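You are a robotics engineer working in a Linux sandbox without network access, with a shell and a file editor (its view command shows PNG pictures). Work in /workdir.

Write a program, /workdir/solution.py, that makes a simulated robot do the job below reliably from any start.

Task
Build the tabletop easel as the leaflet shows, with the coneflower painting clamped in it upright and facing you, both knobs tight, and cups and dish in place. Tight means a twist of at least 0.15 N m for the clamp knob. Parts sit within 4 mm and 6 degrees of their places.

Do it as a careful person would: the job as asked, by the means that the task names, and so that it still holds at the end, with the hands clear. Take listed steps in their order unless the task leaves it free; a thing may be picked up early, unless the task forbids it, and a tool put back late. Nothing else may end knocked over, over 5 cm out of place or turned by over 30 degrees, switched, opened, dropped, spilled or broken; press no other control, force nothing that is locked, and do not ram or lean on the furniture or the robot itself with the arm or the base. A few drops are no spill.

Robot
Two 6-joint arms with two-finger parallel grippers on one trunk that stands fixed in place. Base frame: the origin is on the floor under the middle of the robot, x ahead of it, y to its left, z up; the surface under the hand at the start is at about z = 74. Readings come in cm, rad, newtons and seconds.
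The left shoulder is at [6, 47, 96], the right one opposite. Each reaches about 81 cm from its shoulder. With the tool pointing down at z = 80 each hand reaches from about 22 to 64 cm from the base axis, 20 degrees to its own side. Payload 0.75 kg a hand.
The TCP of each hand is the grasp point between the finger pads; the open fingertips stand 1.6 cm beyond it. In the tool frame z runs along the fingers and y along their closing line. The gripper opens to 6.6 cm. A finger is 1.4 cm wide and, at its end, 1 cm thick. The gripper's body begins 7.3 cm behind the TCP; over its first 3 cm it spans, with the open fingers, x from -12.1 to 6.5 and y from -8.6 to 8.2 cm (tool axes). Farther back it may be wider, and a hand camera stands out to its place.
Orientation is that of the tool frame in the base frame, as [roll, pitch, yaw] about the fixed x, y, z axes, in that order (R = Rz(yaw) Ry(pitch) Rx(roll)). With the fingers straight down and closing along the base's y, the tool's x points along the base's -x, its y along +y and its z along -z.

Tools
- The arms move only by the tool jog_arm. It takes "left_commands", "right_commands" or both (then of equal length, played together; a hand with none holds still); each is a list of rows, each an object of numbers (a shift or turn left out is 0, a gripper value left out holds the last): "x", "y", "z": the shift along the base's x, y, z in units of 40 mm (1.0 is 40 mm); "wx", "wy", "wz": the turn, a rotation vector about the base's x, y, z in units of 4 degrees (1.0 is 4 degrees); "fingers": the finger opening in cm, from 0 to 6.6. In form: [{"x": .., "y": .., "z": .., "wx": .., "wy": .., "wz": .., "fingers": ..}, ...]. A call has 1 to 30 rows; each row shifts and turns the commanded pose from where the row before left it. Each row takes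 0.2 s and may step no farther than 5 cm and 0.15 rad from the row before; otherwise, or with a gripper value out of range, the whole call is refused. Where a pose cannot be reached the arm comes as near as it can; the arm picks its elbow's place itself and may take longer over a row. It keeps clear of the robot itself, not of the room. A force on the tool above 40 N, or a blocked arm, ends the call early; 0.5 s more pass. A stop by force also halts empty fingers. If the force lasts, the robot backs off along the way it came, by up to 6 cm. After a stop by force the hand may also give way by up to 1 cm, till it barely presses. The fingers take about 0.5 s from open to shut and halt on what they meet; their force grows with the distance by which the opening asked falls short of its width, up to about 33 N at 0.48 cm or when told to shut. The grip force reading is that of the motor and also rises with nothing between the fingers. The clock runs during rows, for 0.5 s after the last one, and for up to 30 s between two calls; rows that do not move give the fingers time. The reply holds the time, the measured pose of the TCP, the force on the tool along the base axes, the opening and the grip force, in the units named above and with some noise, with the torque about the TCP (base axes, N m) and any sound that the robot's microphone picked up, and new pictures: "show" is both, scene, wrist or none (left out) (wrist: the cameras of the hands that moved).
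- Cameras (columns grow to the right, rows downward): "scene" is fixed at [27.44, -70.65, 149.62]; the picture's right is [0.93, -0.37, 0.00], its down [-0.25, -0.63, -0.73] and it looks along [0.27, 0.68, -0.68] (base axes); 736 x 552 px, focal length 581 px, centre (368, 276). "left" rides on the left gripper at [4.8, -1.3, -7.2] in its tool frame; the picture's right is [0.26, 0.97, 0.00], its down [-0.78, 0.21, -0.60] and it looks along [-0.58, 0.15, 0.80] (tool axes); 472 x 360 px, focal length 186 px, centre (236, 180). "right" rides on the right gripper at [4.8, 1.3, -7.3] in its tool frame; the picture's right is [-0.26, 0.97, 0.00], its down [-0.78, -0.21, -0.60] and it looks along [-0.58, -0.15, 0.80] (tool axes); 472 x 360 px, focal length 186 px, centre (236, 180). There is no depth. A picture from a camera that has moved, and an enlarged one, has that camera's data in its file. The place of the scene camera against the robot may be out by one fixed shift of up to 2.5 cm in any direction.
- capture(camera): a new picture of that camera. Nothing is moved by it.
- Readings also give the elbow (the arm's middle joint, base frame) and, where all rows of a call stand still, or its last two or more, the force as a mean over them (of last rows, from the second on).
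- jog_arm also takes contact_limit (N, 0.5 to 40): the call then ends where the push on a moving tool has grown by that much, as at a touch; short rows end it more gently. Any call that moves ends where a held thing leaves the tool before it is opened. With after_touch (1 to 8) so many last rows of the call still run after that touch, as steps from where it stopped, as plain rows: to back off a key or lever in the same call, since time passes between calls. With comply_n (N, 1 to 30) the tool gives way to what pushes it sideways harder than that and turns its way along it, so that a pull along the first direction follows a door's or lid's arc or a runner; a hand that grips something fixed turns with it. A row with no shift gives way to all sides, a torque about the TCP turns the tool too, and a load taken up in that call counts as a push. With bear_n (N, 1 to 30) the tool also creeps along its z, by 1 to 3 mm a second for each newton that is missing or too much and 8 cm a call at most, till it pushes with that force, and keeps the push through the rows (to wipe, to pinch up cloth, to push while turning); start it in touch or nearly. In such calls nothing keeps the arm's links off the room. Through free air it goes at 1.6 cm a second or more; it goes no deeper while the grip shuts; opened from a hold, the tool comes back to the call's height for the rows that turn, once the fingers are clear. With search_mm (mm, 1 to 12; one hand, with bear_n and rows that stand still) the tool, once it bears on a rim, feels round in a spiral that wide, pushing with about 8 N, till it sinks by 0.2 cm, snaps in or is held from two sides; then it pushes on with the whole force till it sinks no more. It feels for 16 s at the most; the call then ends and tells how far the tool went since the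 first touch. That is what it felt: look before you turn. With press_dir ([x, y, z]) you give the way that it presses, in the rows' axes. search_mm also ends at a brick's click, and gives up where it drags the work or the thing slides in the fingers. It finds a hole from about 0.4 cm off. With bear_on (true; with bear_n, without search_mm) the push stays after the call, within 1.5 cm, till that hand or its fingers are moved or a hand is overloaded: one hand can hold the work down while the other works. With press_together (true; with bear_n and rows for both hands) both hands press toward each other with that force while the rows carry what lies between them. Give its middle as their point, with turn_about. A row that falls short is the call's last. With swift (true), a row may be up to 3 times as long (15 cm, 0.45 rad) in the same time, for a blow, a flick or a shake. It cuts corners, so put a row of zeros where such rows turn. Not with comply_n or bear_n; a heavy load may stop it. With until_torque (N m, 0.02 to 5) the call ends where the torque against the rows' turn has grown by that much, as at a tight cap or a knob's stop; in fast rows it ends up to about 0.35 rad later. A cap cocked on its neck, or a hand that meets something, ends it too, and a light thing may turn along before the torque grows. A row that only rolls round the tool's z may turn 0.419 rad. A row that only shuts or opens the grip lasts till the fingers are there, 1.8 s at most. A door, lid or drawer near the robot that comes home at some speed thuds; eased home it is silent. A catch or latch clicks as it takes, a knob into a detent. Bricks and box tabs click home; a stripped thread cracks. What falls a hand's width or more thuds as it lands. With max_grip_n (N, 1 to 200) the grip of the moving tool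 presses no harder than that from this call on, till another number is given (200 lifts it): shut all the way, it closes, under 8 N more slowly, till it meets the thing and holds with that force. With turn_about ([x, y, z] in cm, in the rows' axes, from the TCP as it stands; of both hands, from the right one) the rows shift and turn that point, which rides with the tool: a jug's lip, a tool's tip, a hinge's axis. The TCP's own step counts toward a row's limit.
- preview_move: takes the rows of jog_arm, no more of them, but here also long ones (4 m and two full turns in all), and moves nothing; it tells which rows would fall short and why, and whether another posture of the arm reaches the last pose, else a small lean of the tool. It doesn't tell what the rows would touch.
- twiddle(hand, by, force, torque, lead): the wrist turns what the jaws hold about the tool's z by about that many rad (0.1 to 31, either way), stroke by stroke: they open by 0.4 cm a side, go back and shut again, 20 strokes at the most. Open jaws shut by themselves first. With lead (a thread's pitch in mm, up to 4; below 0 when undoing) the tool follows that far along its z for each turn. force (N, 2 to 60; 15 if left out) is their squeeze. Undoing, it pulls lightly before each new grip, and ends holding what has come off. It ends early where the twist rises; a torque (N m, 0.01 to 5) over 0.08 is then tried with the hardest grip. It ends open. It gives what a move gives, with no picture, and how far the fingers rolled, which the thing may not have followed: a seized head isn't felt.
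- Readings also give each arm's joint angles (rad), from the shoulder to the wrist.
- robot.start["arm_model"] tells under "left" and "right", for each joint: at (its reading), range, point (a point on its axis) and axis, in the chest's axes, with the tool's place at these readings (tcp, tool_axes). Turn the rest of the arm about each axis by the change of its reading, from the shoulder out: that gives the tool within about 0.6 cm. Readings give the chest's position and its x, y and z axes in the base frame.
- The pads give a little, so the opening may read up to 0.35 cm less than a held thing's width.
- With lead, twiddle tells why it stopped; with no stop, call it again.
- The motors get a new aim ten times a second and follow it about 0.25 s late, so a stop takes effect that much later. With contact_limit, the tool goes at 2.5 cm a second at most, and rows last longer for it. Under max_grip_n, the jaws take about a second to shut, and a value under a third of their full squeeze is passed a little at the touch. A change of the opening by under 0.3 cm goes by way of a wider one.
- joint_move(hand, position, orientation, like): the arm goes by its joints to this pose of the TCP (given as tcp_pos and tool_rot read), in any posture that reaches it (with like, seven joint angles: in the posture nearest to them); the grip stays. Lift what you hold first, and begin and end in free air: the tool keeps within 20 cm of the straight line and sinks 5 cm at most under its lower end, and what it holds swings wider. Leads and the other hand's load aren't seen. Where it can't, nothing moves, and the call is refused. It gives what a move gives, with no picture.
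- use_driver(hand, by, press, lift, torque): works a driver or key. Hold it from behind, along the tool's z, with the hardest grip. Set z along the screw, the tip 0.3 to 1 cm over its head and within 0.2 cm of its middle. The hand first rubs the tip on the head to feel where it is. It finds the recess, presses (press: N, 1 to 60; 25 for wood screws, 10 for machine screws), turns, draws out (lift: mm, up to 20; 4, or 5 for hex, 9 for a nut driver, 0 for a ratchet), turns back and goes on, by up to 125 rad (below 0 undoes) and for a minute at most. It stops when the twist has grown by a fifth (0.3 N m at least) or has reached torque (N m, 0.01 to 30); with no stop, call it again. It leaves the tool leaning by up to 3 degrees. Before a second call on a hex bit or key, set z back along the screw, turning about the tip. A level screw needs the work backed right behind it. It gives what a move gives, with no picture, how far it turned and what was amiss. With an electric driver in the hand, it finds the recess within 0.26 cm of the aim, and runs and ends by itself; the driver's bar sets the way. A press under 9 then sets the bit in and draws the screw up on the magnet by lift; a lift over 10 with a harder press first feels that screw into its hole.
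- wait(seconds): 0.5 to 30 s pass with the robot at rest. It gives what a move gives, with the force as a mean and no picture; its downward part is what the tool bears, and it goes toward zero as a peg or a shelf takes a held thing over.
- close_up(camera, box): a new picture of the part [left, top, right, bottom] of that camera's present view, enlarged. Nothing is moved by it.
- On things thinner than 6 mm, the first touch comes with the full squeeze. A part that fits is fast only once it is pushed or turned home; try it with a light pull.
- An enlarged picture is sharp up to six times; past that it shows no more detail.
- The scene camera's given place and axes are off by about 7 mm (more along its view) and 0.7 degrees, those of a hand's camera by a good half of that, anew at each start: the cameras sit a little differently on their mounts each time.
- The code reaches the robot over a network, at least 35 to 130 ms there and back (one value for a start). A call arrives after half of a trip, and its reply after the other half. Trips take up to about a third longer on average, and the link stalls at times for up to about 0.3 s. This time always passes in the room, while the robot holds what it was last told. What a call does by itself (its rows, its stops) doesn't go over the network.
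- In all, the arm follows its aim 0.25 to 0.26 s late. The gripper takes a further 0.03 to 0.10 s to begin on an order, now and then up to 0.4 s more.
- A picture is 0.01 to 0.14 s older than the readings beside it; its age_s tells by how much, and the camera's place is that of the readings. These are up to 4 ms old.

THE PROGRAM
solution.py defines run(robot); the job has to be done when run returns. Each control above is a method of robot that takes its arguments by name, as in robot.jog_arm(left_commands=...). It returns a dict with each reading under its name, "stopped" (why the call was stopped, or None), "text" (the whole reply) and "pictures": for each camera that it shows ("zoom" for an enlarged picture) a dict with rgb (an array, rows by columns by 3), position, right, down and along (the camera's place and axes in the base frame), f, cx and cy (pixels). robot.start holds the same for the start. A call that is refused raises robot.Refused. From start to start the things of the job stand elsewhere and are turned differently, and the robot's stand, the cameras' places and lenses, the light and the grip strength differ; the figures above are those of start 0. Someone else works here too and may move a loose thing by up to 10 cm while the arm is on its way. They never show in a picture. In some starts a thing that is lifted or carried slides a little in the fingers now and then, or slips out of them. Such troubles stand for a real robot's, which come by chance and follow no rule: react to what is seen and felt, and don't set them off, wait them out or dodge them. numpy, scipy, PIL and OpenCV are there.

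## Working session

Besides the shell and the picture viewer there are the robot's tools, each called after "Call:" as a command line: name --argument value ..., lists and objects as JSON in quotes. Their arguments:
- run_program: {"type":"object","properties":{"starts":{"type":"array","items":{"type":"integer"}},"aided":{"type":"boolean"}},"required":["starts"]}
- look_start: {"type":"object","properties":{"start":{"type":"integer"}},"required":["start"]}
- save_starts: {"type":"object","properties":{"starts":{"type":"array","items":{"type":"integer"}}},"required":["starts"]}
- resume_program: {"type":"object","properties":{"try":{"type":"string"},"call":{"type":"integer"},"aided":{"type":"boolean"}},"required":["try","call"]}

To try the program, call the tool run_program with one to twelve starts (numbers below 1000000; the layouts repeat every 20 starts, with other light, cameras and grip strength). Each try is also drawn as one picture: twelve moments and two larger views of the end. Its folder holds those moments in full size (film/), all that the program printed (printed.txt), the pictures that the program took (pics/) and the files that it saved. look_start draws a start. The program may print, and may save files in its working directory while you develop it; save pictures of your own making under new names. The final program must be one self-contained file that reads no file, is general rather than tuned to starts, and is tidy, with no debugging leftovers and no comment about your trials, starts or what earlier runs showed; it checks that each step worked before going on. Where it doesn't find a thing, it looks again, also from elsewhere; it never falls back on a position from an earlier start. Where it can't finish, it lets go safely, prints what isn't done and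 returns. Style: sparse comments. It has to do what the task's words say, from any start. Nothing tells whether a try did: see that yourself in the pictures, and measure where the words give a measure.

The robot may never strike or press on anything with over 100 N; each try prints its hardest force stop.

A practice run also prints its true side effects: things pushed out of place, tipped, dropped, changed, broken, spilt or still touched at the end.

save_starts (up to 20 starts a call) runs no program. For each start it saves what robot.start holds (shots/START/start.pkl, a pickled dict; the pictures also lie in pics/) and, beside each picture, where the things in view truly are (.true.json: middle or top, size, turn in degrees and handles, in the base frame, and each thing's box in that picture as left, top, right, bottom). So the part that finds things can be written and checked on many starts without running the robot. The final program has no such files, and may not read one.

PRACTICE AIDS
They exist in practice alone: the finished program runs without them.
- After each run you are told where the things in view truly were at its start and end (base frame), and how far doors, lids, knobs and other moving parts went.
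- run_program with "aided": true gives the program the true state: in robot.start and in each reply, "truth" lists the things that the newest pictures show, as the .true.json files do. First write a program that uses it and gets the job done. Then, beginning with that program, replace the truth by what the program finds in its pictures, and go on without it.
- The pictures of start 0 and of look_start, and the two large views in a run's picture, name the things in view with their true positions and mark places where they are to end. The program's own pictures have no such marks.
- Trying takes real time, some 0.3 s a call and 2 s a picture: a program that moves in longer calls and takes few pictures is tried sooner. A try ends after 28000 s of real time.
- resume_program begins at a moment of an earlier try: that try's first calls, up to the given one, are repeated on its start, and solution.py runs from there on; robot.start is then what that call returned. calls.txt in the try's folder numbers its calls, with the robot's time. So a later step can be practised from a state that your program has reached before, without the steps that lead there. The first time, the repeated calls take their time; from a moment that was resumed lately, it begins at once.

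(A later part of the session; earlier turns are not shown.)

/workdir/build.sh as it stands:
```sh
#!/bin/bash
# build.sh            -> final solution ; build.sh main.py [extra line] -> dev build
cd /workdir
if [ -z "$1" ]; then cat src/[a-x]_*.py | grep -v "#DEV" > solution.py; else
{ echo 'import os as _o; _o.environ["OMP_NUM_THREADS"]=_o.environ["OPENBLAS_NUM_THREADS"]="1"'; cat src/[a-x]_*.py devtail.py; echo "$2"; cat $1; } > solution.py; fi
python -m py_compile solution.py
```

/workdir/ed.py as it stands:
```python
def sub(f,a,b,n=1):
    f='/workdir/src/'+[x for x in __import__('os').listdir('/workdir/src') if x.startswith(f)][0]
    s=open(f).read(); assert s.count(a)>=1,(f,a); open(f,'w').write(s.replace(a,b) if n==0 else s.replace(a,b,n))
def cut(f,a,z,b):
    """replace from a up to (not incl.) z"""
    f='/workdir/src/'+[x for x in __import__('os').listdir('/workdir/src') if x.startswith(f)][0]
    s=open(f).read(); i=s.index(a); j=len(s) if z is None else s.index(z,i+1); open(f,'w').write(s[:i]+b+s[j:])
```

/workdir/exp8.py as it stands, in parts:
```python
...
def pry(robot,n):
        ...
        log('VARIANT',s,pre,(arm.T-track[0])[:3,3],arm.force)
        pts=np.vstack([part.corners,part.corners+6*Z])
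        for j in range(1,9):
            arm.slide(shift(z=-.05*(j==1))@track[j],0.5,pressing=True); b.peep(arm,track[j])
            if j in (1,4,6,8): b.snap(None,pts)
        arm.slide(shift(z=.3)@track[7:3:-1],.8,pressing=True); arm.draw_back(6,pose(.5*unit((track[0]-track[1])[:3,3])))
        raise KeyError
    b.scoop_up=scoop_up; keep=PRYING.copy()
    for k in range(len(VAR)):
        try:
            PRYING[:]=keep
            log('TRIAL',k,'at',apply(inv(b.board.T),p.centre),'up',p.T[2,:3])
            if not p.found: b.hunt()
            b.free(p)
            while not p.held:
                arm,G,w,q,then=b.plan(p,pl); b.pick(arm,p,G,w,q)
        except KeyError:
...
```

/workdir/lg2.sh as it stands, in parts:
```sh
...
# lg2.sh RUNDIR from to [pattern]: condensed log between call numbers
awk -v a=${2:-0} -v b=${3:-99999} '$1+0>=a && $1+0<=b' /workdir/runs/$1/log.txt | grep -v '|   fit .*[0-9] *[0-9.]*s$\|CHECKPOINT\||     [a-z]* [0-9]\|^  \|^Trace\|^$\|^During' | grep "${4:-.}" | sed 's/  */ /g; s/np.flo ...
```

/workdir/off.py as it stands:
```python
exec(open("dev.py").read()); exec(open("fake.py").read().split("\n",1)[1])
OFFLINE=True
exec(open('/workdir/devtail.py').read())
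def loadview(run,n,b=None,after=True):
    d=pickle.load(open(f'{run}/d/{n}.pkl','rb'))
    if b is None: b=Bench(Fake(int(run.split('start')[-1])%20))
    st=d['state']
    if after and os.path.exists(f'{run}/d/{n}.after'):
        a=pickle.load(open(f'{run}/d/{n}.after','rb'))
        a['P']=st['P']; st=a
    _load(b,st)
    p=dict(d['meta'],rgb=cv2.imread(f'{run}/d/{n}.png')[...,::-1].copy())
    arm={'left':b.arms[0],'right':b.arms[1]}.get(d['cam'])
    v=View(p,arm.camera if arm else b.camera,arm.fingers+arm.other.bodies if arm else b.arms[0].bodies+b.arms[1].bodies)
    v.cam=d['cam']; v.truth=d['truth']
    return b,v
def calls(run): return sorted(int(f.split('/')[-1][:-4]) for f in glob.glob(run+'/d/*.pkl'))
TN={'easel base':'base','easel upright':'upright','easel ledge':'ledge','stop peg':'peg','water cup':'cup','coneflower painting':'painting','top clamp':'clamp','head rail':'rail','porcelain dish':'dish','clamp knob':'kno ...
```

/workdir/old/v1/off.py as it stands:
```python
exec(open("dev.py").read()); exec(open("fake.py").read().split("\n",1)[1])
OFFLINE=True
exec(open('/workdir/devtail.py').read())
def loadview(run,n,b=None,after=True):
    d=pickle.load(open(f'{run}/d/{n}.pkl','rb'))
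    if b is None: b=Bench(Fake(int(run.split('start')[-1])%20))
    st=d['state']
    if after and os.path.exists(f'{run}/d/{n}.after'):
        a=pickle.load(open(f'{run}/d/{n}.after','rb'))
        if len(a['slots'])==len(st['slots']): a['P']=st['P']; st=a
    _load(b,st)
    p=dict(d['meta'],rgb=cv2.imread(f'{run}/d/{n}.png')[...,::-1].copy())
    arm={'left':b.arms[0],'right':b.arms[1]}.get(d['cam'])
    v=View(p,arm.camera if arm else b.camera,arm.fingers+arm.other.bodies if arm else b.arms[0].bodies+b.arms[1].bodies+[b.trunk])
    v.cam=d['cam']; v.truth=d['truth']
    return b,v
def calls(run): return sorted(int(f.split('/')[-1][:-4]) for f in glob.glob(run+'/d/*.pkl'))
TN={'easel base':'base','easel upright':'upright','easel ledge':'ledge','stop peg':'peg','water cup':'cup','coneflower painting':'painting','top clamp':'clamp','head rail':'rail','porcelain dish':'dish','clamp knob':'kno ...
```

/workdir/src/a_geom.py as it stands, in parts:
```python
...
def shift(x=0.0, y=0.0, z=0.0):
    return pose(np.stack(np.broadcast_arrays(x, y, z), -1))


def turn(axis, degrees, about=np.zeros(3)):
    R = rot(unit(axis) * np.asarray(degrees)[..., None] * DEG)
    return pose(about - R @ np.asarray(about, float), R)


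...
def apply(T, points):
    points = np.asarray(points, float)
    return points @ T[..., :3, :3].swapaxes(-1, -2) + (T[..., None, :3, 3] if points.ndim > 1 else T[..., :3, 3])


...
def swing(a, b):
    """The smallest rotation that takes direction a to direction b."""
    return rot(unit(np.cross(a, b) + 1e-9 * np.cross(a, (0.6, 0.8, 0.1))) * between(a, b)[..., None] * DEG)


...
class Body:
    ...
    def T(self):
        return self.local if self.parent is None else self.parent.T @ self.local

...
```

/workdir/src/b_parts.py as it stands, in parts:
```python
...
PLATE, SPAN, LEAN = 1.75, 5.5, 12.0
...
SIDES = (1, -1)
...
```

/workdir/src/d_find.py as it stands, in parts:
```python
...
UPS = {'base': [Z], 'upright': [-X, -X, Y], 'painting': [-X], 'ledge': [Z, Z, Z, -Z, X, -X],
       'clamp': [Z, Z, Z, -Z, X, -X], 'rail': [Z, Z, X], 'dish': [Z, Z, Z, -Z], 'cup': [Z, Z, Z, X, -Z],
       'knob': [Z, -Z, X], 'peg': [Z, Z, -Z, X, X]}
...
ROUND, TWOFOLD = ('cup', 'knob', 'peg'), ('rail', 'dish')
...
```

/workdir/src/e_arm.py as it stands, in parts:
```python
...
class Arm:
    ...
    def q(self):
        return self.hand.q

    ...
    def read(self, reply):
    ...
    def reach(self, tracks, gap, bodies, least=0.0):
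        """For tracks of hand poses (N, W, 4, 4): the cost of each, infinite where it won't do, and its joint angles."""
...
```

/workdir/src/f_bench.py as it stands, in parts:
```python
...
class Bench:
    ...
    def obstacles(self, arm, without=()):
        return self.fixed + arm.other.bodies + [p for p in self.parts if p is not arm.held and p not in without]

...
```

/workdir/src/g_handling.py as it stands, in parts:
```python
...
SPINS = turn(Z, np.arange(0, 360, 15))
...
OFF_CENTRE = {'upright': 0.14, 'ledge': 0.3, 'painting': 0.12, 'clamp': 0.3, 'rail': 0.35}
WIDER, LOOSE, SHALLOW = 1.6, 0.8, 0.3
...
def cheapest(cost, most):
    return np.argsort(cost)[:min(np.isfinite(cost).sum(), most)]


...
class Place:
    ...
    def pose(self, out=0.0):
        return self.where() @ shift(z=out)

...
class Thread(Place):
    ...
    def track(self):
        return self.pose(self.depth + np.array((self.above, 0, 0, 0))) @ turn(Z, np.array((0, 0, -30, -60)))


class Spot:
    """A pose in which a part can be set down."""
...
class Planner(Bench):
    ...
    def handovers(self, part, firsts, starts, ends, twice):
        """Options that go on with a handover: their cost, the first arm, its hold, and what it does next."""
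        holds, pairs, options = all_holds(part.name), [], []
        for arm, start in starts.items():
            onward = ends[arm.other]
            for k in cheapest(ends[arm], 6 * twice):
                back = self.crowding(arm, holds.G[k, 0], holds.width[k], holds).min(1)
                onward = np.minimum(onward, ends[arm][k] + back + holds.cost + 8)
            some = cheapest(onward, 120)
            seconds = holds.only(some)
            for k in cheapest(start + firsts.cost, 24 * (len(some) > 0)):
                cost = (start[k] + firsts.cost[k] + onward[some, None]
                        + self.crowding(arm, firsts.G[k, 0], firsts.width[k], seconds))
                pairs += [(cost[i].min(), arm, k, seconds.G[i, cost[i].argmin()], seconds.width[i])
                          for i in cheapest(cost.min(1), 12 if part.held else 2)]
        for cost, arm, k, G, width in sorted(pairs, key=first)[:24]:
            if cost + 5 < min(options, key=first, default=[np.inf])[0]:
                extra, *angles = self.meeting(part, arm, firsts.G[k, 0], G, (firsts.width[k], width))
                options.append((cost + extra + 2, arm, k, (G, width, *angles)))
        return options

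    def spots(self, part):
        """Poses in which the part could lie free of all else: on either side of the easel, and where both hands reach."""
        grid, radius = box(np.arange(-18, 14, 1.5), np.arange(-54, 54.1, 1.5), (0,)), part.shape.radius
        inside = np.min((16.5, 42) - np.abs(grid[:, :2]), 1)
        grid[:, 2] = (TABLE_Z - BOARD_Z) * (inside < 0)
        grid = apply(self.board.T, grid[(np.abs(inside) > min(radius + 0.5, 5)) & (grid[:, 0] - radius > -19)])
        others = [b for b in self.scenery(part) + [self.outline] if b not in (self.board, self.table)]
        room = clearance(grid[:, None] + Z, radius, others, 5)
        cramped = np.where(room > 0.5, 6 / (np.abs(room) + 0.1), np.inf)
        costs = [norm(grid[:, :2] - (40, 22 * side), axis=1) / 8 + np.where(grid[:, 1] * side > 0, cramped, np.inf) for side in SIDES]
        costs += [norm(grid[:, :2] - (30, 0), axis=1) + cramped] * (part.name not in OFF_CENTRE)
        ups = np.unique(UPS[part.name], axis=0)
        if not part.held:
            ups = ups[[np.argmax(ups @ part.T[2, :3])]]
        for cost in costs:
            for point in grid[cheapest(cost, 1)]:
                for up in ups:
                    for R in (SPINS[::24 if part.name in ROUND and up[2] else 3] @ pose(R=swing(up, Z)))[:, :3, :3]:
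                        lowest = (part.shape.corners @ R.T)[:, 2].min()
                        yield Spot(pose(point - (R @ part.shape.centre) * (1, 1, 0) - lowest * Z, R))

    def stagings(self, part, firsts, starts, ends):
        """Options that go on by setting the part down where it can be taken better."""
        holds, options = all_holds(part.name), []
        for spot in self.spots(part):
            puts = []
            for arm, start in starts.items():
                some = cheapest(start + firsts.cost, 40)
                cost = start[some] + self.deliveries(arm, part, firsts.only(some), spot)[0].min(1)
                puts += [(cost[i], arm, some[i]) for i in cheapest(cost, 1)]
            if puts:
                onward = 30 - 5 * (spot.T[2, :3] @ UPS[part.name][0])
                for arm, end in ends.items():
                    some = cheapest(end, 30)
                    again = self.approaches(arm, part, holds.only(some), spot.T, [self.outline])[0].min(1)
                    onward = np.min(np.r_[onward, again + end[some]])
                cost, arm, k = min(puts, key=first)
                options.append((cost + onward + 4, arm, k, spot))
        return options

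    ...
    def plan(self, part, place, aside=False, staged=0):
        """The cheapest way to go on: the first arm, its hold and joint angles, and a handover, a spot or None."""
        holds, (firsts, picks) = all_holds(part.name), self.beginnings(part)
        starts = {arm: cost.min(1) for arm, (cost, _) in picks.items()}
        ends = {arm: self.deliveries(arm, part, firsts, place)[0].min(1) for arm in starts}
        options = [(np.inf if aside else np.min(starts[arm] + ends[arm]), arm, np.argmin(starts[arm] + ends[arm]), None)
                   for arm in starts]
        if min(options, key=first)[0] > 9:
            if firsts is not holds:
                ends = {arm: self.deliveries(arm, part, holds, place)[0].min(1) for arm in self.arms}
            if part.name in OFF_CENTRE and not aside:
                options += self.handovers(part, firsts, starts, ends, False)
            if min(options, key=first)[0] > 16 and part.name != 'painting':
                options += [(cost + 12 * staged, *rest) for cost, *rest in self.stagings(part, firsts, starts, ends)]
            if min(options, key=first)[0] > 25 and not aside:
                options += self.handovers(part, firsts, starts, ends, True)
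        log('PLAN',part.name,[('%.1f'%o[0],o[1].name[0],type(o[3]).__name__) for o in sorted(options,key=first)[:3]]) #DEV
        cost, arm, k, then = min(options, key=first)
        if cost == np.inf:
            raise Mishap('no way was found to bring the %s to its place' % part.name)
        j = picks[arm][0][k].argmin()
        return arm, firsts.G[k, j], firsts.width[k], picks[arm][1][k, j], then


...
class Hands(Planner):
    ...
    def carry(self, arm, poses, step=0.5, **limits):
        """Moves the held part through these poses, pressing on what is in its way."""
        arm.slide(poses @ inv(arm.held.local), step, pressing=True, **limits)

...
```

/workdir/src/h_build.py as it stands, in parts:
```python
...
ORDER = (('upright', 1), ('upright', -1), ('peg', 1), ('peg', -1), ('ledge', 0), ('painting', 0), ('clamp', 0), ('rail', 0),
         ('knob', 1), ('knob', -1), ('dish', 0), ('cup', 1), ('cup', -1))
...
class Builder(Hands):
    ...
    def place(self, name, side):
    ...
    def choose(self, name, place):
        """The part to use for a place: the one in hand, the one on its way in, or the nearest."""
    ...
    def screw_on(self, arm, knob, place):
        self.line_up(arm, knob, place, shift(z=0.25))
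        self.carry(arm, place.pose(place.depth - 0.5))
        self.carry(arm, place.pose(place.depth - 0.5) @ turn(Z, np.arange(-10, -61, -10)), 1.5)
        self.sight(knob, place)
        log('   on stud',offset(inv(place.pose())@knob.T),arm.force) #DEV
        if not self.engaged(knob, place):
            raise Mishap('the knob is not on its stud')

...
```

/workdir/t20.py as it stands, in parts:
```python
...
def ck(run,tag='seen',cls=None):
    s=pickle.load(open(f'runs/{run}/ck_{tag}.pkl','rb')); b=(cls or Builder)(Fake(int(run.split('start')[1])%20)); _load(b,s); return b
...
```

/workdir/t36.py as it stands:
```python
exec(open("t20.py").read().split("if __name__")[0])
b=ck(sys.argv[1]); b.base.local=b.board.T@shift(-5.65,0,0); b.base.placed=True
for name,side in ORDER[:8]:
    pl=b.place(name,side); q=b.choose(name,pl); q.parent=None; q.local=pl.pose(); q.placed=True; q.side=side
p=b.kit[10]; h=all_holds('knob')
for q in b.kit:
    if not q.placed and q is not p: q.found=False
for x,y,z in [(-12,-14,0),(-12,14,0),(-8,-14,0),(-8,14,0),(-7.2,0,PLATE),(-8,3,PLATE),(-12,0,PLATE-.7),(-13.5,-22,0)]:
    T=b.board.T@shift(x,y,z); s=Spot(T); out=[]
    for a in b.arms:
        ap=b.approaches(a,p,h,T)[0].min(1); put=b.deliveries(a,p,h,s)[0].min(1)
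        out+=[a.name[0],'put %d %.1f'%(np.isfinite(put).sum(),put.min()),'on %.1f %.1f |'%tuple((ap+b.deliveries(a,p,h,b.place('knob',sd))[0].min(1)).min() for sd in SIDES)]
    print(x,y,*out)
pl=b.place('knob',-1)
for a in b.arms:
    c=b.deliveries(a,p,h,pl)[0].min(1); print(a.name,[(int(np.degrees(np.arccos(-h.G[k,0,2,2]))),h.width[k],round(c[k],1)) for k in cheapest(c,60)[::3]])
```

```bash
cd /workdir; cat > t22.py <<'EOF'
from ed import *
sub('g',"turn(Z, np.array((0, 0, -30, -60)))","turn(Z, np.array((0, 0, -15, -30)))")
sub('h',"""        self.carry(arm, place.pose(place.depth - 0.5))
        self.carry(arm, place.pose(place.depth - 0.5) @ turn(Z, np.arange(-10, -61, -10)), 1.5)
""","""        turns = place.pose(place.depth - 0.5) @ turn(Z, np.arange(0, -61, -10))
        self.carry(arm, turns[0])
        far = arm.reach(shift(z=0.5) @ turns[None] @ inv(knob.local), arm.width + LOOSE, self.obstacles(arm))[0] < np.inf
        self.carry(arm, turns[1:7 if far else 4], 1.5)
""")
sub('g',"options.append((cost + extra + 2, arm, k, (G, width, *angles)))","options.append((cost + extra + (2 if part.name in OFF_CENTRE else 12), arm, k, (G, width, *angles)))")
sub('g',"if cost + 5 < min(options, key=first, default=[np.inf])[0]:","if cost + (5 if part.name in OFF_CENTRE else 15) < min(options, key=first, default=[np.inf])[0]:")
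sub('g',"""        costs += [norm(grid[:, :2] - (30, 0), axis=1) + cramped] * (part.name not in OFF_CENTRE)
""","""        if part.name not in OFF_CENTRE:
            costs += [norm(grid[:, :2] - (30, 6 * side), axis=1) + cramped for side in SIDES]
""")
EOF
python t22.py; python t36.py 025_start19 | sed 's/np.float64//g' | cut -c1-300;(python t20.py 025_start17 025_start8 | sed 's/push painting //g') & (python t20.py 025_start19 025_start14| sed 's/push painting //g'); wait
```

```text
-12 -14 l put 22 1.1 on 2.8 inf | r put 28 0.8 on inf 3.5 |
-12 14 l put 24 0.8 on 2.6 3.0 | r put 0 inf on inf inf |
-8 -14 l put 20 1.4 on 3.1 4.1 | r put 24 0.9 on inf 3.5 |
-8 14 l put 24 0.9 on 2.9 3.7 | r put 0 inf on inf inf |
-7.2 0 l put 12 1.3 on 3.0 3.0 | r put 12 1.7 on inf 3.8 |
-8 3 l put 14 1.3 on 3.0 3.0 | r put 14 1.8 on inf 3.8 |
-12 0 l put 0 inf on inf inf | r put 0 inf on inf inf |
-13.5 -22 l put 12 1.5 on 2.9 3.4 | r put 24 0.7 on inf 3.4 |
left [(44, (2.68), (0.9)), (59, (2.68), (1.0)), (60, (2.68), (1.1)), (74, (2.68), (1.1)), (89, (2.68), (1.4)), (44, (2.68), (1.6)), (60, (2.68), (1.9)), (59, (2.68), (2.0)), (75, (2.68), (2.0)), (105, (2.68), (2.1)), (89, (2.68), (2.2)), (105, (2.68), (2.2)), (104, (2.68), (3.0)), (120, (2.68), (3.1
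right [(60, (2.68), (1.1)), (44, (2.68), (1.1)), (59, (2.68), (1.2)), (75, (2.68), (1.2)), (89, (2.68), (1.4)), (105, (2.68), (1.7)), (45, (2.68), (2.0)), (60, (2.68), (2.0)), (60, (2.68), (2.1)), (75, (2.68), (2.1)), (89, (2.68), (2.3)), (104, (2.68), (2.6)), (120, (2.68), (2.9)), (120, (2.68), (3.
== 025_start19 [47.   8.7] []
l_cup r_kno   upr:l  upr:l  peg:l  peg:r  led:r>l  pai:[18 [1. 0.]][14 [ 0. -3.]][12 [3. 0.]][9 [ 0. -3.]][8 [ 0. -1.]]l>r  cla:r  rai:r>l  kno:r_kno l  kno:r  dis:r_dis l  cup:l  cup:l 83s
== 025_start14 [47.   0.3] []
l_kno   upr:l  upr:l  peg:r  peg:l  led:r>l  pai:[15 [ 0. -3.]][12 [ 0. -3.]]l>r  cla:r  rai:r  kno:l_kno l  kno:l  dis:r_dis r  cup:l  cup:l 64s
== 025_start17 [44.2  3.8] []
  upr:l  upr:l  peg:l  peg:r  led:r>l  pai:[10 [ 2. -2.]]l  cla:r  rai:r>l  kno:r_kno l  kno:l_kno l  dis:r_dis r  cup:l  cup:l 56s
== 025_start8 [44.9 -1.1] []
l_kno [push knob 10 [ 0. -6.]]  upr:l  upr:l  peg:l  peg:r  led:r  pai:[19 [ 2. -1.]][18 [ 1. -0.]][15 [-1. -2.]][11 [-0. -1.]]l>r  cla:r>l  rai:r  kno:r_kno r  kno:l>r  dis:r  cup:l  cup:l 105s
```

```bash
cd /workdir; cat > t37.py <<'EOF'
exec(open("t20.py").read().split("if __name__")[0])
b=ck(sys.argv[1]); b.base.local=b.board.T@shift(-5.65,0,0); b.base.placed=True
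for name,side in ORDER[:8]:
    pl=b.place(name,side); q=b.choose(name,pl); q.parent=None; q.local=pl.pose(); q.placed=True; q.side=side
p=b.kit[10]; b.kit[11].found=False; p.local=b.board.T@shift(-6,24,0)
log=_log
st=b.stagings
def stg(*a):
    o=st(*a)
    for c,arm,k,s in o: print('%.1f'%c,arm.name,apply(inv(b.board.T),s.T[:3,3]),s.T[2,:3])
    return o
b.stagings=stg
print([apply(inv(b.board.T),s.T[:3,3]) for s in b.spots(p) if s.T[2,2]>.9])
b.plan(p,b.place('knob',-1))
EOF
python t37.py 025_start8 | grep -v " 0\. *\]$" | head -20
```

```text
[array([-3., 21.,  0.]), array([ -4.5, -24. ,   0. ]), array([-13.5,  13.5,   0. ]), array([-13.5, -22.5,   0. ])]
30.9 left [-3. 21.  0.] [-0. -0.  1.]
30.9 left [-13.5  13.5   0. ] [-0. -0.  1.]
0 0| PLAN knob [('18.1', 'l', 'tuple'), ('30.9', 'l', 'Spot'), ('30.9', 'l', 'Spot')]
```

```bash
cd /workdir; cat > t22.py <<'EOF'
from ed import *
sub('g',"def spots(self, part):","def spots(self, part, aside):")
cut('g',"        if part.name not in OFF_CENTRE:\n            costs +=","    def stagings",'''        if part.name not in OFF_CENTRE:
            costs += [norm(grid[:, :2] - (30, 6 * side), axis=1) + cramped for side in SIDES]
        points = [grid[i] for cost in costs for i in cheapest(cost, 1)]
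        points += [apply(self.base.T, (-1.8, 0, PLATE))] * (part.name in ('knob', 'peg') and not aside)
        ups = np.unique(UPS[part.name], axis=0)
        if not part.held:
            ups = ups[[np.argmax(ups @ part.T[2, :3])]]
        for point, up in itertools.product(points, ups):
            for R in (SPINS[::24 if part.name in ROUND and up[2] else 3] @ pose(R=swing(up, Z)))[:, :3, :3]:
                lowest = (part.shape.corners @ R.T)[:, 2].min()
                yield Spot(pose(point - (R @ part.shape.centre) * (1, 1, 0) - lowest * Z, R))

''')
sub('g',"def stagings(self, part, firsts, starts, ends):","def stagings(self, part, firsts, starts, ends, aside):")
sub('g',"for spot in self.spots(part):","for spot in self.spots(part, aside):")
sub('g',"spot.T, [self.outline])[0].min(1)","spot.T, [self.outline] * aside)[0].min(1)")
sub('g',"self.stagings(part, firsts, starts, ends)]","self.stagings(part, firsts, starts, ends, aside)]")
EOF
python t22.py; sed -i 's/b.spots(p)/b.spots(p,False)/' t37.py; python t37.py 025_start8 | grep -v " 0\. *\]$" | head -20; cat t21.py | head -30
```

```text
[array([-3., 21.,  0.]), array([ -4.5, -24. ,   0. ]), array([-13.5,  13.5,   0. ]), array([-13.5, -22.5,   0. ]), array([-7.45, -0.  ,  1.75])]
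30.9 left [-3. 21.  0.] [-0. -0.  1.]
9.6 left [-13.5  13.5   0. ] [-0. -0.  1.]
10.4 left [-7.45 -0.    1.75] [-0. -0.  1.]
0 0| PLAN knob [('9.6', 'l', 'Spot'), ('10.4', 'l', 'Spot'), ('30.9', 'l', 'Spot')]
# random painting poses -> virtual push planning
exec(open("t20.py").read().split("if __name__")[0])
def drop(b,xy,yaw):
    g=b.ground(); pat=PATTERNS['painting']; c=apply(b.board.T,(*xy,0)); R0=turn(Z,yaw)[:3,:3]@swing(-X,Z); best=np.zeros(3)
    for s in (.1,.05,.02,.008,.003):
        t=best+RANDOM.normal(size=(150,3))*(s,s,0); t[0]=best
        T,w=g.rest(pat,np.tile(c,(150,1)),rot(t)@R0); i=np.argmin(apply(T,pat.shape.centre)[:,2]); best=t[i]
    return T[i]
def trial(b,p,T):
    p.local=T; pl=b.place('painting',0); t=time.time(); b.arms[0].held=b.arms[1].held=None; p.parent=None
    def shove(p):
        o=min(b.pushes(p),key=first,default=[np.inf])
        if o[0]==np.inf: raise Mishap('no push')
        print('[%.0f %s]'%(o[0],(o[-1]-p.T)[:2,3].round(0)),end=''); p.local=o[-1]
    b.shove=shove
    print((apply(inv(b.board.T),p.centre)).round(1),'tilt %.0f'%between(p.T[:3,0],-Z),end=' ')
    try: b.free(p); print('ease %.1f'%b.ease(p),end=' ')
    except Mishap as e: print('FAIL',e,end=' ')
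    print('%.0fs'%(time.time()-t),flush=True)
b=ck('022_start14'); virtual(b); p=b.kit[3]
for q in b.kit:
    if q is not p and q is not b.base: q.found=False
print(heading(p.T@turn(Y,-90)),heading(p.T@turn(Y,90)),p.T)
if sys.argv[1]=='known':
    for s,(bx,by),c,yaw in ((1,(49.8,-5.7),(10.9,29.1),-163),(8,(47,.3),(2.4,43.9),72),(14,(47,.3),(5.1,43.1),95),(17,(45,4.3),(-.7,42.8),-41),(18,(47,8.7),(4.7,45.9),-97),(19,(47,8.7),(2.3,46.8),3)):
        b.board.local=shift(bx,by,BOARD_Z); b.base.local=b.board.T@shift(-5.65,0,0); print(s,end=' '); trial(b,p,drop(b,c,yaw+float(sys.argv[2])))
def sketch(b,p,k):
    im=np.full((400,500,3),255,np.uint8); W=inv(b.board.T)
    f=lambda P:(np.c_[(62-apply(W,P)[:,1]),(20-apply(W,P)[:,0])]*10).astype(np.int32)
    for body,col in ((b.board,(150,200,230)),(b.rests,(40,90,140))):
```

```bash
cd /workdir; (timeout 500 python mock.py 025_start17 > /tmp/m17.txt 2>&1; grep -n "MISHAP" /tmp/m17.txt | head -5 | cut -c1-140; tail -3 /tmp/m17.txt) & (timeout 500 python mock.py 025_start8 > /tmp/m8.txt 2>&1; grep -n "MISHAP" /tmp/m8.txt | head -5 | cut -c1-140; tail -3 /tmp/m8.txt); wait
```

```text
428 1166|    REVIEW peg [-0. -0.  0. -0. -0.  0.]
peg True
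cpu 181.65566158294678 sim 1172.4000000001035
478 1390|    REVIEW peg [ 0.  0. -0.  0. -0.  0.]
peg True
cpu 205.3174946308136 sim 1396.4000000001415
```

```bash
cd /workdir; ./build.sh exp8.py "PRY_=(19,39); LIMIT_=3300; MISH_=6; WALL_=5400"; sed -i 's/    for k in range(len(VAR)):/    for k in range(7):/' exp8.py; ./build.sh exp8.py "PRY_=(19,39); LIMIT_=3300; MISH_=6; WALL_=5400"; rm -rf runs/025_*/d; free -m
```

```text
               total        used        free      shared  buff/cache   available
Mem:            3987         396        3396          13         437        3590
Swap:              0           0           0
```

Call:
run_program --starts '[4,7,9,13,11,1,14,8,19,39]' --aided true

```text
start 4: the program ran to its end; ended at 2538 s after 1408 calls; force stops 2, the hardest at 40 N; side effects: none; picture: runs/028_start4/film.png
truly, at the start (base frame, cm): easel base middle [39.9, -1.0, 78.3], turned -90.0 degrees; easel upright middle [43.7, 18.9, 76.6], turned -90.0 degrees; stop peg middle [55.5, -18.0, 76.8], turned 50.0 degrees; water cup middle [54.1, 47.0, 75.8], turned -142.0 degrees; easel upright middle [43.7, 13.9, 76.6], turned -90.0 degrees; stop peg middle [33.8, -15.6, 76.8], turned -151.0 degrees; water cup middle [63.7, 17.0, 76.4], turned -10.0 degrees; easel ledge middle [31.9, -29.7, 76.2], turned 68.0 degrees; coneflower painting middle [39.5, 31.7, 76.7], turned -90.0 degrees; top clamp middle [42.5, -24.5, 76.7], turned -90.0 degrees; head rail middle [58.4, -34.0, 75.7], turned -160.0 degrees; porcelain dish middle [52.1, -24.3, 76.0], turned 45.0 degrees; clamp knob middle [61.5, 24.0, 75.9], turned 163.0 degrees; clamp knob middle [65.4, -17.6, 74.8], turned 25.0 degrees; easel board middle [45.5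, -1.0, 75.6], turned -90.0 degrees
truly, at the end (base frame, cm): easel base middle [41.0, -0.5, 78.3], turned -89.0 degrees; easel upright middle [45.9, -5.8, 89.8], turned -89.0 degrees; stop peg middle [44.0, -5.8, 83.9], turned -116.0 degrees; water cup middle [34.8, -7.9, 78.2], turned 112.0 degrees; easel upright middle [45.7, 5.1, 89.8], turned -89.0 degrees; stop peg middle [43.8, 5.0, 83.9], turned -86.0 degrees; water cup middle [34.5, 6.6, 78.2], turned 45.0 degrees; easel ledge middle [43.8, -0.4, 85.8], turned -89.0 degrees; coneflower painting middle [45.1, -0.2, 91.6], turned -89.0 degrees; top clamp middle [47.2, -0.3, 97.2], turned -89.0 degrees; head rail middle [48.2, -0.3, 100.9], turned 91.0 degrees; porcelain dish middle [34.6, -0.6, 77.3], turned 91.0 degrees; clamp knob middle [48.4, 5.1, 102.3], turned 13.0 degrees; clamp knob middle [48.6, -5.7, 102.3], turned -121.0 degrees
The easel is built.

start 7: the program ran to its end; ended at 2154 s after 1200 calls; force stops 0; side effects: none; picture: runs/028_start7/film.png
truly, at the start (base frame, cm): easel base middle [39.8, 7.2, 78.3], turned -89.0 degrees; easel upright middle [43.2, 27.2, 76.6], turned -89.0 degrees; stop peg middle [53.2, -3.3, 76.8], turned -163.0 degrees; water cup middle [61.2, 25.1, 76.9], turned 145.0 degrees; easel upright middle [43.3, 22.2, 76.6], turned -89.0 degrees; stop peg middle [57.8, 8.3, 76.8], turned 109.0 degrees; water cup middle [62.6, 43.9, 76.4], turned 145.0 degrees; easel ledge middle [35.3, -20.9, 76.2], turned -90.0 degrees; coneflower painting middle [38.7, 39.9, 76.7], turned -89.0 degrees; top clamp middle [43.1, -16.2, 76.7], turned -89.0 degrees; head rail middle [57.3, -11.2, 75.7], turned 12.0 degrees; porcelain dish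 middle [63.8, -22.7, 75.8], turned -140.0 degrees; clamp knob middle [58.9, 13.5, 75.9], turned 109.0 degrees; clamp knob middle [53.5, 9.8, 75.9], turned -115.0 degrees; easel board middle [45.5, 7.3, 75.6], turned -89.0 degrees
truly, at the end (base frame, cm): easel base middle [40.1, 7.3, 78.3], turned -88.0 degrees; easel upright middle [45.1, 2.0, 89.8], turned -88.0 degrees; stop peg middle [43.2, 1.9, 83.9], turned -80.0 degrees; water cup middle [33.5, 14.3, 78.2], turned -134.0 degrees; easel upright middle [44.7, 12.9, 89.8], turned -88.0 degrees; stop peg middle [42.9, 12.9, 83.9], turned 65.0 degrees; water cup middle [34.1, -0.1, 78.2], turned 125.0 degrees; easel ledge middle [43.0, 7.4, 85.8], turned -88.0 degrees; coneflower painting middle [44.2, 7.6, 91.6], turned -88.0 degrees; top clamp middle [46.3, 7.5, 97.2], turned -88.0 degrees; head rail middle [47.3, 7.6, 101.0], turned 91.0 degrees; porcelain dish middle [33.8, 7.1, 77.3], turned -88.0 degrees; clamp knob middle [47.4, 13.0, 102.3], turned 14.0 degrees; clamp knob middle [47.8, 2.1, 102.3], turned 31.0 degrees
The easel is built.

start 9: the program ran to its end; ended at 3300 s after 1496 calls; force stops 1, the hardest at 50 N; side effects: none; picture: runs/028_start9/film.png
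truly, at the start (base frame, cm): easel base middle [39.8, 9.0, 78.3], turned -90.0 degrees; easel upright middle [43.7, 28.9, 76.6], turned -90.0 degrees; stop peg middle [60.4, -4.2, 76.8], turned 169.0 degrees; water cup middle [59.8, 48.6, 76.9], turned -90.0 degrees; easel upright middle [43.7, 23.9, 76.6], turned -90.0 degrees; stop peg middle [44.1, -10.7, 76.8], turned -89.0 degrees; water cup middle [51.3, 38.0, 76.9], turned 176.0 degrees; easel ledge middle [32.4, -14.5, 76.2], turned -90.0 degrees; coneflower painting middle [39.5, 41.7, 76.7], turned -90.0 degrees; top clamp middle [46.9, -22.6, 75.9], turned -68.0 degrees; head rail middle [61.9, -16.3, 75.7], turned -89.0 degrees; porcelain dish middle [54.3, -4.3, 76.0], turned -70.0 degrees; clamp knob middle [59.7, 31.8, 75.9], turned -70.0 degrees; clamp knob middle [65.8, 10.2, 74.8], turned -23.0 degrees; easel board middle [45.5, 9.0, 75.6], turned -90.0 degrees
truly, at the end (base frame, cm): easel base middle [28.6, 47.5, 78.0], turned 6.0 degrees; easel upright middle [49.9, 41.7, 76.9], turned 153.0 degrees; stop peg middle [45.7, 73.7, 74.7], turned 172.0 degrees; water cup middle [59.8, 48.6, 76.9], turned -90.0 degrees; easel upright middle [59.8, 37.0, 76.8], turned 153.0 degrees; stop peg middle [27.8, 42.5, 76.6], turned 56.0 degrees; easel ledge middle [57.0, 43.7, 77.6], turned 151.0 degrees; coneflower painting middle [51.6, 39.2, 78.9], turned 152.0 degrees; top clamp middle [50.9, 31.8, 77.5], turned 152.0 degrees; head rail middle [49.6, 29.0, 77.3], turned 153.0 degrees; porcelain dish middle [54.3, -4.3, 76.0], turned -70.0 degrees; clamp knob middle [59.8, 31.8, 75.9], turned -72.0 degrees; clamp knob middle [53.7, 25.1, 77.5], turned 155.0 degrees; tabletop easel leaflet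 middle [75.5, 39.2, 87.3], turned -90.0 degrees
CAPPED

start 13: the program ran to its end; ended at 3265 s after 1933 calls; force stops 5, the hardest at 40 N; side effects: none; picture: runs/028_start13/film.png
truly, at the start (base frame, cm): easel base middle [44.9, -6.0, 78.3], turned -90.0 degrees; easel upright middle [48.7, 13.9, 76.6], turned -90.0 degrees; stop peg middle [56.7, 27.0, 76.8], turned -102.0 degrees; water cup middle [60.5, 41.8, 75.8], turned -54.0 degrees; easel upright middle [48.7, 8.9, 76.6], turned -90.0 degrees; stop peg middle [32.9, 2.0, 75.7], turned 86.0 degrees; water cup middle [49.0, 38.3, 75.8], turned -6.0 degrees; easel ledge middle [34.1, -26.7, 76.2], turned 92.0 degrees; coneflower painting middle [44.5, 26.7, 76.7], turned -90.0 degrees; top clamp middle [45.4, -36.4, 76.6], turned -76.0 degrees; head rail middle [54.5, -29.5, 75.7], turned -90.0 degrees; porcelain dish middle [63.4, -34.7, 76.0], turned -128.0 degrees; clamp knob middle [64.3, 30.5, 75.9], turned 7.0 degrees; clamp knob middle [68.8, 15.9, 75.2], turned 89.0 degrees; easel board middle [50.5, -6.0, 75.6], turned -90.0 degrees; tabletop easel leaflet middle [84.8, 28.7, 87.3], turned -85.0 degrees
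truly, at the end (base frame, cm): easel base middle [47.6, -5.6, 78.3], turned -89.0 degrees; easel upright middle [52.5, -11.0, 89.8], turned -89.0 degrees; stop peg middle [50.6, -11.0, 83.9], turned 94.0 degrees; water cup middle [41.4, -13.0, 78.2], turned -155.0 degrees; easel upright middle [52.3, 0.0, 89.8], turned -89.0 degrees; stop peg middle [50.4, -0.1, 83.9], turned 93.0 degrees; water cup middle [41.1, 1.4, 78.2], turned 37.0 degrees; easel ledge middle [50.4, -5.5, 85.8], turned -89.0 degrees; coneflower painting middle [51.6, -5.3, 91.6], turned -89.0 degrees; top clamp middle [53.8, -5.5, 97.2], turned -89.0 degrees; head rail middle [54.8, -5.4, 101.0], turned 91.0 degrees; porcelain dish middle [41.2, -5.7, 77.3], turned -89.0 degrees; clamp knob middle [55.2, -10.9, 102.3], turned -64.0 degrees; clamp knob middle [55.0, 0.0, 102.3], turned -117.0 degrees
The easel is built.

start 11: the program ran to its end; ended at 2806 s after 1584 calls; force stops 2, the hardest at 43 N; side effects: none; picture: runs/028_start11/film.png
truly, at the start (base frame, cm): easel base middle [37.9, -3.3, 78.3], turned -176.0 degrees; easel upright middle [43.7, 18.9, 76.6], turned -90.0 degrees; stop peg middle [51.3, 28.5, 76.8], turned 150.0 degrees; water cup middle [61.7, 40.4, 76.9], turned 85.0 degrees; easel upright middle [43.7, 13.9, 76.6], turned -90.0 degrees; stop peg middle [62.8, -28.7, 75.7], turned -45.0 degrees; water cup middle [60.6, 34.3, 76.9], turned -11.0 degrees; easel ledge middle [32.4, -24.5, 76.2], turned -90.0 degrees; coneflower painting middle [39.5, 31.7, 76.7], turned -90.0 degrees; top clamp middle [40.5, -32.8, 76.6], turned -92.0 degrees; head rail middle [49.5, -24.5, 75.7], turned -90.0 degrees; porcelain dish middle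 [57.1, -10.1, 76.0], turned 109.0 degrees; clamp knob middle [63.5, 8.4, 74.8], turned -24.0 degrees; clamp knob middle [57.7, 0.2, 75.9], turned 179.0 degrees; easel board middle [45.5, -1.0, 75.6], turned -90.0 degrees
truly, at the end (base frame, cm): easel base middle [43.0, -0.1, 78.3], turned -90.0 degrees; easel upright middle [47.8, -5.6, 89.8], turned -90.0 degrees; stop peg middle [46.0, 5.4, 83.9], turned 81.0 degrees; water cup middle [36.6, -7.3, 78.2], turned -4.0 degrees; easel upright middle [47.9, 5.3, 89.8], turned -90.0 degrees; stop peg middle [45.9, -5.6, 83.9], turned 97.0 degrees; water cup middle [36.8, 7.1, 78.2], turned -7.0 degrees; easel ledge middle [45.9, -0.1, 85.8], turned -90.0 degrees; coneflower painting middle [47.1, 0.0, 91.6], turned -90.0 degrees; top clamp middle [49.2, -0.2, 97.2], turned -90.0 degrees; head rail middle [50.3, -0.2, 100.9], turned 89.0 degrees; porcelain dish middle [36.6, 0.0, 77.3], turned -90.0 degrees; clamp knob middle [50.5, -5.6, 102.3], turned 73.0 degrees; clamp knob middle [50.6, 5.3, 102.3], turned -10.0 degrees
The easel is built.

start 1: the program ran to its end; ended at 1378 s after 977 calls; force stops 1, the hardest at 40 N; side effects: none; picture: runs/028_start1/film.png
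truly, at the start (base frame, cm): easel base middle [44.5, -6.6, 78.3], turned -91.0 degrees; easel upright middle [48.6, 13.2, 76.6], turned -91.0 degrees; stop peg middle [64.1, 9.8, 76.8], turned 42.0 degrees; water cup middle [67.1, 34.3, 76.9], turned -63.0 degrees; easel upright middle [48.6, 8.2, 76.6], turned -91.0 degrees; stop peg middle [70.6, -34.5, 75.7], turned -66.0 degrees; water cup middle [53.5, 39.3, 75.8], turned 31.0 degrees; easel ledge middle [34.6, -39.5, 76.2], turned 88.0 degrees; coneflower painting middle [61.1, 22.4, 75.3], turned -163.0 degrees; top clamp middle [53.0, -35.9, 75.9], turned -23.0 degrees; head rail middle [64.7, -31.8, 75.7], turned -85.0 degrees; porcelain dish middle [69.3, -12.4, 75.5], turned 9.0 degrees; clamp knob middle [48.0, 17.5, 75.9], turned 148.0 degrees; clamp knob middle [58.7, -23.2, 75.9], turned 69.0 degrees; easel board middle [50.2, -6.7, 75.6], turned -91.0 degrees
truly, at the end (base frame, cm): easel base middle [45.7, -6.6, 78.3], turned -93.0 degrees; easel upright middle [50.1, -12.4, 89.8], turned -93.0 degrees; water cup middle [69.3, 34.9, 76.3], turned -60.0 degrees; easel upright middle [50.8, -1.4, 89.8], turned -93.0 degrees; water cup middle [53.3, 40.2, 75.8], turned 29.0 degrees; easel ledge middle [48.5, -6.8, 85.8], turned -93.0 degrees; coneflower painting middle [57.8, 29.5, 75.3], turned -179.0 degrees; top clamp middle [53.0, -35.9, 75.9], turned -23.0 degrees; head rail middle [64.7, -31.8, 75.7], turned -85.0 degrees; porcelain dish middle [41.0, -25.8, 76.0], turned -45.0 degrees; clamp knob middle [48.0, 17.5, 75.9], turned 148.0 degrees; clamp knob middle [58.7, -23.2, 75.9], turned 69.0 degrees; tabletop easel leaflet middle [86.2, 25.8, 87.3], turned -91.0 degrees; easel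 board middle [50.2, -6.7, 75.6], turned -91.0 degrees
CAPPED

start 14: the program ran to its end; ended at 3022 s after 1652 calls; force stops 0; side effects: none; picture: runs/028_start14/film.png
truly, at the start (base frame, cm): easel base middle [39.9, -1.0, 78.3], turned -90.0 degrees; easel upright middle [43.7, 18.9, 76.6], turned -90.0 degrees; stop peg middle [65.2, 27.8, 75.7], turned -175.0 degrees; water cup middle [63.4, 17.4, 76.5], turned 77.0 degrees; easel upright middle [43.7, 13.9, 76.6], turned -90.0 degrees; stop peg middle [64.0, -16.0, 75.7], turned 70.0 degrees; water cup middle [50.7, 29.3, 76.9], turned 79.0 degrees; easel ledge middle [32.2, -30.3, 76.2], turned 65.0 degrees; coneflower painting middle [50.6, 42.1, 75.2], turned 95.0 degrees; top clamp middle [42.5, -24.5, 76.7], turned -90.0 degrees; head rail middle [65.8, -32.1, 74.6], turned 87.0 degrees; porcelain dish middle [67.4, -8.0, 74.9], turned 57.0 degrees; clamp knob middle [26.9, -0.1, 74.8], turned -157.0 degrees; clamp knob middle [64.2, 5.3, 75.2], turned -93.0 degrees; easel board middle [45.5, -1.0, 75.6], turned -90.0 degrees; tabletop easel leaflet middle [78.4, 36.2, 87.3], turned -90.0 degrees
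truly, at the end (base frame, cm): easel base middle [40.3, -0.8, 78.3], turned -89.0 degrees; easel upright middle [45.2, -6.2, 89.8], turned -90.0 degrees; water cup middle [33.9, 6.3, 78.2], turned -15.0 degrees; easel upright middle [45.1, 4.7, 89.8], turned -89.0 degrees; stop peg middle [43.2, 4.7, 83.9], turned 65.0 degrees; water cup middle [34.0, -8.1, 78.2], turned 134.0 degrees; easel ledge middle [43.1, -0.8, 85.8], turned -89.0 degrees; coneflower painting middle [44.4, -0.8, 91.6], turned -89.0 degrees; top clamp middle [46.5, -0.8, 97.2], turned -89.0 degrees; head rail middle [47.5, -0.8, 100.9], turned 90.0 degrees; porcelain dish middle [34.0, -0.8, 77.3], turned 91.0 degrees; clamp knob middle [47.8, 4.7, 102.3], turned 60.0 degrees; clamp knob middle [47.9, -6.2, 102.3], turned 64.0 degrees
The easel is built.

start 8: the program ran to its end; ended at 3071 s after 1613 calls; force stops 0; side effects: none; picture: runs/028_start8/film.png
truly, at the start (base frame, cm): easel base middle [39.8, -1.0, 78.3], turned -90.0 degrees; easel upright middle [43.7, 18.9, 76.6], turned -90.0 degrees; stop peg middle [43.6, -14.2, 76.8], turned 72.0 degrees; water cup middle [59.2, 42.2, 76.5], turned 174.0 degrees; easel upright middle [43.7, 13.9, 76.6], turned -90.0 degrees; stop peg middle [61.9, 13.5, 76.8], turned -48.0 degrees; water cup middle [34.4, 39.1, 76.9], turned 29.0 degrees; easel ledge middle [34.3, -31.2, 76.2], turned -80.0 degrees; coneflower painting middle [47.9, 42.9, 75.1], turned 72.0 degrees; top clamp middle [51.8, -32.5, 75.9], turned 74.0 degrees; head rail middle [72.0, -23.5, 74.6], turned -146.0 degrees; porcelain dish middle [35.4, -16.9, 76.0], turned 49.0 degrees; clamp knob middle [54.7, -2.4, 75.9], turned 160.0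 degrees; clamp knob middle [63.5, -4.7, 74.8], turned 117.0 degrees; easel board middle [45.5, -1.0, 75.6], turned -90.0 degrees; tabletop easel leaflet middle [74.7, 32.5, 87.3], turned -90.0 degrees
truly, at the end (base frame, cm): easel base middle [41.3, -0.9, 78.3], turned -89.0 degrees; easel upright middle [46.2, -6.3, 89.8], turned -89.0 degrees; stop peg middle [44.3, -6.4, 83.9], turned 116.0 degrees; water cup middle [35.0, -8.2, 78.2], turned 55.0 degrees; easel upright middle [46.1, 4.6, 89.8], turned -89.0 degrees; stop peg middle [44.2, 4.6, 83.9], turned 100.0 degrees; water cup middle [34.9, 6.1, 78.2], turned 176.0 degrees; easel ledge middle [44.2, -0.9, 85.8], turned -89.0 degrees; coneflower painting middle [45.5, -1.0, 91.6], turned -89.0 degrees; top clamp middle [47.5, -0.9, 97.2], turned -89.0 degrees; head rail middle [48.6, -0.9, 101.0], turned -90.0 degrees; porcelain dish middle [35.0, -0.9, 77.3], turned 91.0 degrees; clamp knob middle [48.9, -6.3, 102.3], turned 60.0 degrees; clamp knob middle [48.8, 4.6, 102.3], turned -23.0 degrees
The easel is built.

start 19: the program ran to its end; ended at 268 s after 103 calls; force stops 0; side effects: none; picture: runs/028_start19/film.png
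truly, at the start (base frame, cm): easel base middle [39.8, 9.0, 78.3], turned -90.0 degrees; easel upright middle [43.7, 28.9, 76.6], turned -90.0 degrees; stop peg middle [62.4, -11.2, 75.7], turned 174.0 degrees; water cup middle [53.3, 14.5, 76.9], turned 84.0 degrees; easel upright middle [43.7, 23.9, 76.6], turned -90.0 degrees; stop peg middle [46.3, 33.9, 76.8], turned 69.0 degrees; water cup middle [64.0, 22.9, 76.3], turned 124.0 degrees; easel ledge middle [33.7, -15.0, 76.2], turned 112.0 degrees; coneflower painting middle [47.8, 55.8, 74.8], turned 3.0 degrees; top clamp middle [42.5, -14.5, 76.7], turned -90.0 degrees; head rail middle [49.5, -14.5, 75.7], turned -90.0 degrees; porcelain dish middle [65.9, -17.1, 75.5], turned -158.0 degrees; clamp knob middle [60.6, -4.8, 75.9], turned 78.0 degrees; clamp knob middle [66.3, -6.7, 74.8], turned -156.0 degrees; easel board middle [45.5, 9.0, 75.6], turned -90.0 degrees
truly, at the end (base frame, cm): easel base middle [39.8, 9.0, 78.3], turned -90.0 degrees; easel upright middle [43.7, 28.9, 76.6], turned -90.0 degrees; stop peg middle [62.4, -11.2, 75.7], turned 174.0 degrees; water cup middle [53.3, 14.5, 76.9], turned 84.0 degrees; easel upright middle [43.7, 23.9, 76.6], turned -90.0 degrees; stop peg middle [46.3, 33.9, 76.8], turned 69.0 degrees; water cup middle [64.0, 22.9, 76.3], turned 124.0 degrees; easel ledge middle [33.7, -15.0, 76.2], turned 112.0 degrees; coneflower painting middle [47.8, 55.8, 74.8], turned 3.0 degrees; top clamp middle [42.5, -14.5, 76.7], turned -90.0 degrees; head rail middle [49.5, -14.5, 75.7], turned -90.0 degrees; porcelain dish middle [65.9, -17.1, 75.5], turned -158.0 degrees; clamp knob middle [60.6, -4.8, 75.9], turned 78.0 degrees; clamp knob middle [66.3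, -6.7, 74.8], turned -156.0 degrees; tabletop easel leaflet middle [79.0, 45.4, 87.3], turned -90.0 degrees
CAPPED

start 39: the program ran to its end; ended at 334 s after 121 calls; force stops 0; side effects: none; picture: runs/028_start39/film.png
truly, at the start (base frame, cm): easel base middle [39.8, 9.0, 78.3], turned -90.0 degrees; easel upright middle [43.7, 28.9, 76.6], turned -90.0 degrees; stop peg middle [62.4, -11.2, 75.7], turned 174.0 degrees; water cup middle [53.3, 14.5, 76.9], turned 84.0 degrees; easel upright middle [43.7, 23.9, 76.6], turned -90.0 degrees; stop peg middle [46.3, 33.9, 76.8], turned 69.0 degrees; water cup middle [64.0, 22.8, 76.3], turned 124.0 degrees; easel ledge middle [33.7, -15.0, 76.2], turned 112.0 degrees; coneflower painting middle [47.8, 55.8, 74.8], turned 3.0 degrees; top clamp middle [42.5, -14.5, 76.7], turned -90.0 degrees; head rail middle [49.5, -14.5, 75.7], turned -90.0 degrees; porcelain dish middle [65.9, -17.1, 75.5], turned -158.0 degrees; clamp knob middle [60.6, -4.8, 75.9], turned 78.0 degrees; clamp knob middle [66.3, -6.7, 74.8], turned -156.0 degrees; easel board middle [45.5, 9.0, 75.6], turned -90.0 degrees
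truly, at the end (base frame, cm): easel base middle [39.8, 9.0, 78.3], turned -90.0 degrees; easel upright middle [43.7, 28.9, 76.6], turned -90.0 degrees; stop peg middle [62.4, -11.2, 75.7], turned 174.0 degrees; water cup middle [53.3, 14.5, 76.9], turned 84.0 degrees; easel upright middle [43.7, 23.9, 76.6], turned -90.0 degrees; stop peg middle [46.3, 33.9, 76.8], turned 69.0 degrees; water cup middle [64.0, 22.8, 76.3], turned 124.0 degrees; easel ledge middle [33.7, -15.0, 76.2], turned 112.0 degrees; coneflower painting middle [47.8, 55.8, 74.8], turned 3.0 degrees; top clamp middle [42.5, -14.5, 76.7], turned -90.0 degrees; head rail middle [49.5, -14.5, 75.7], turned -90.0 degrees; porcelain dish middle [65.9, -17.1, 75.5], turned -158.0 degrees; clamp knob middle [60.6, -4.8, 75.9], turned 78.0 degrees; clamp knob middle [66.3, -6.7, 74.8], turned -156.0 degrees; tabletop easel leaflet middle [79.0, 45.4, 87.3], turned -90.0 degrees
CAPPED
```

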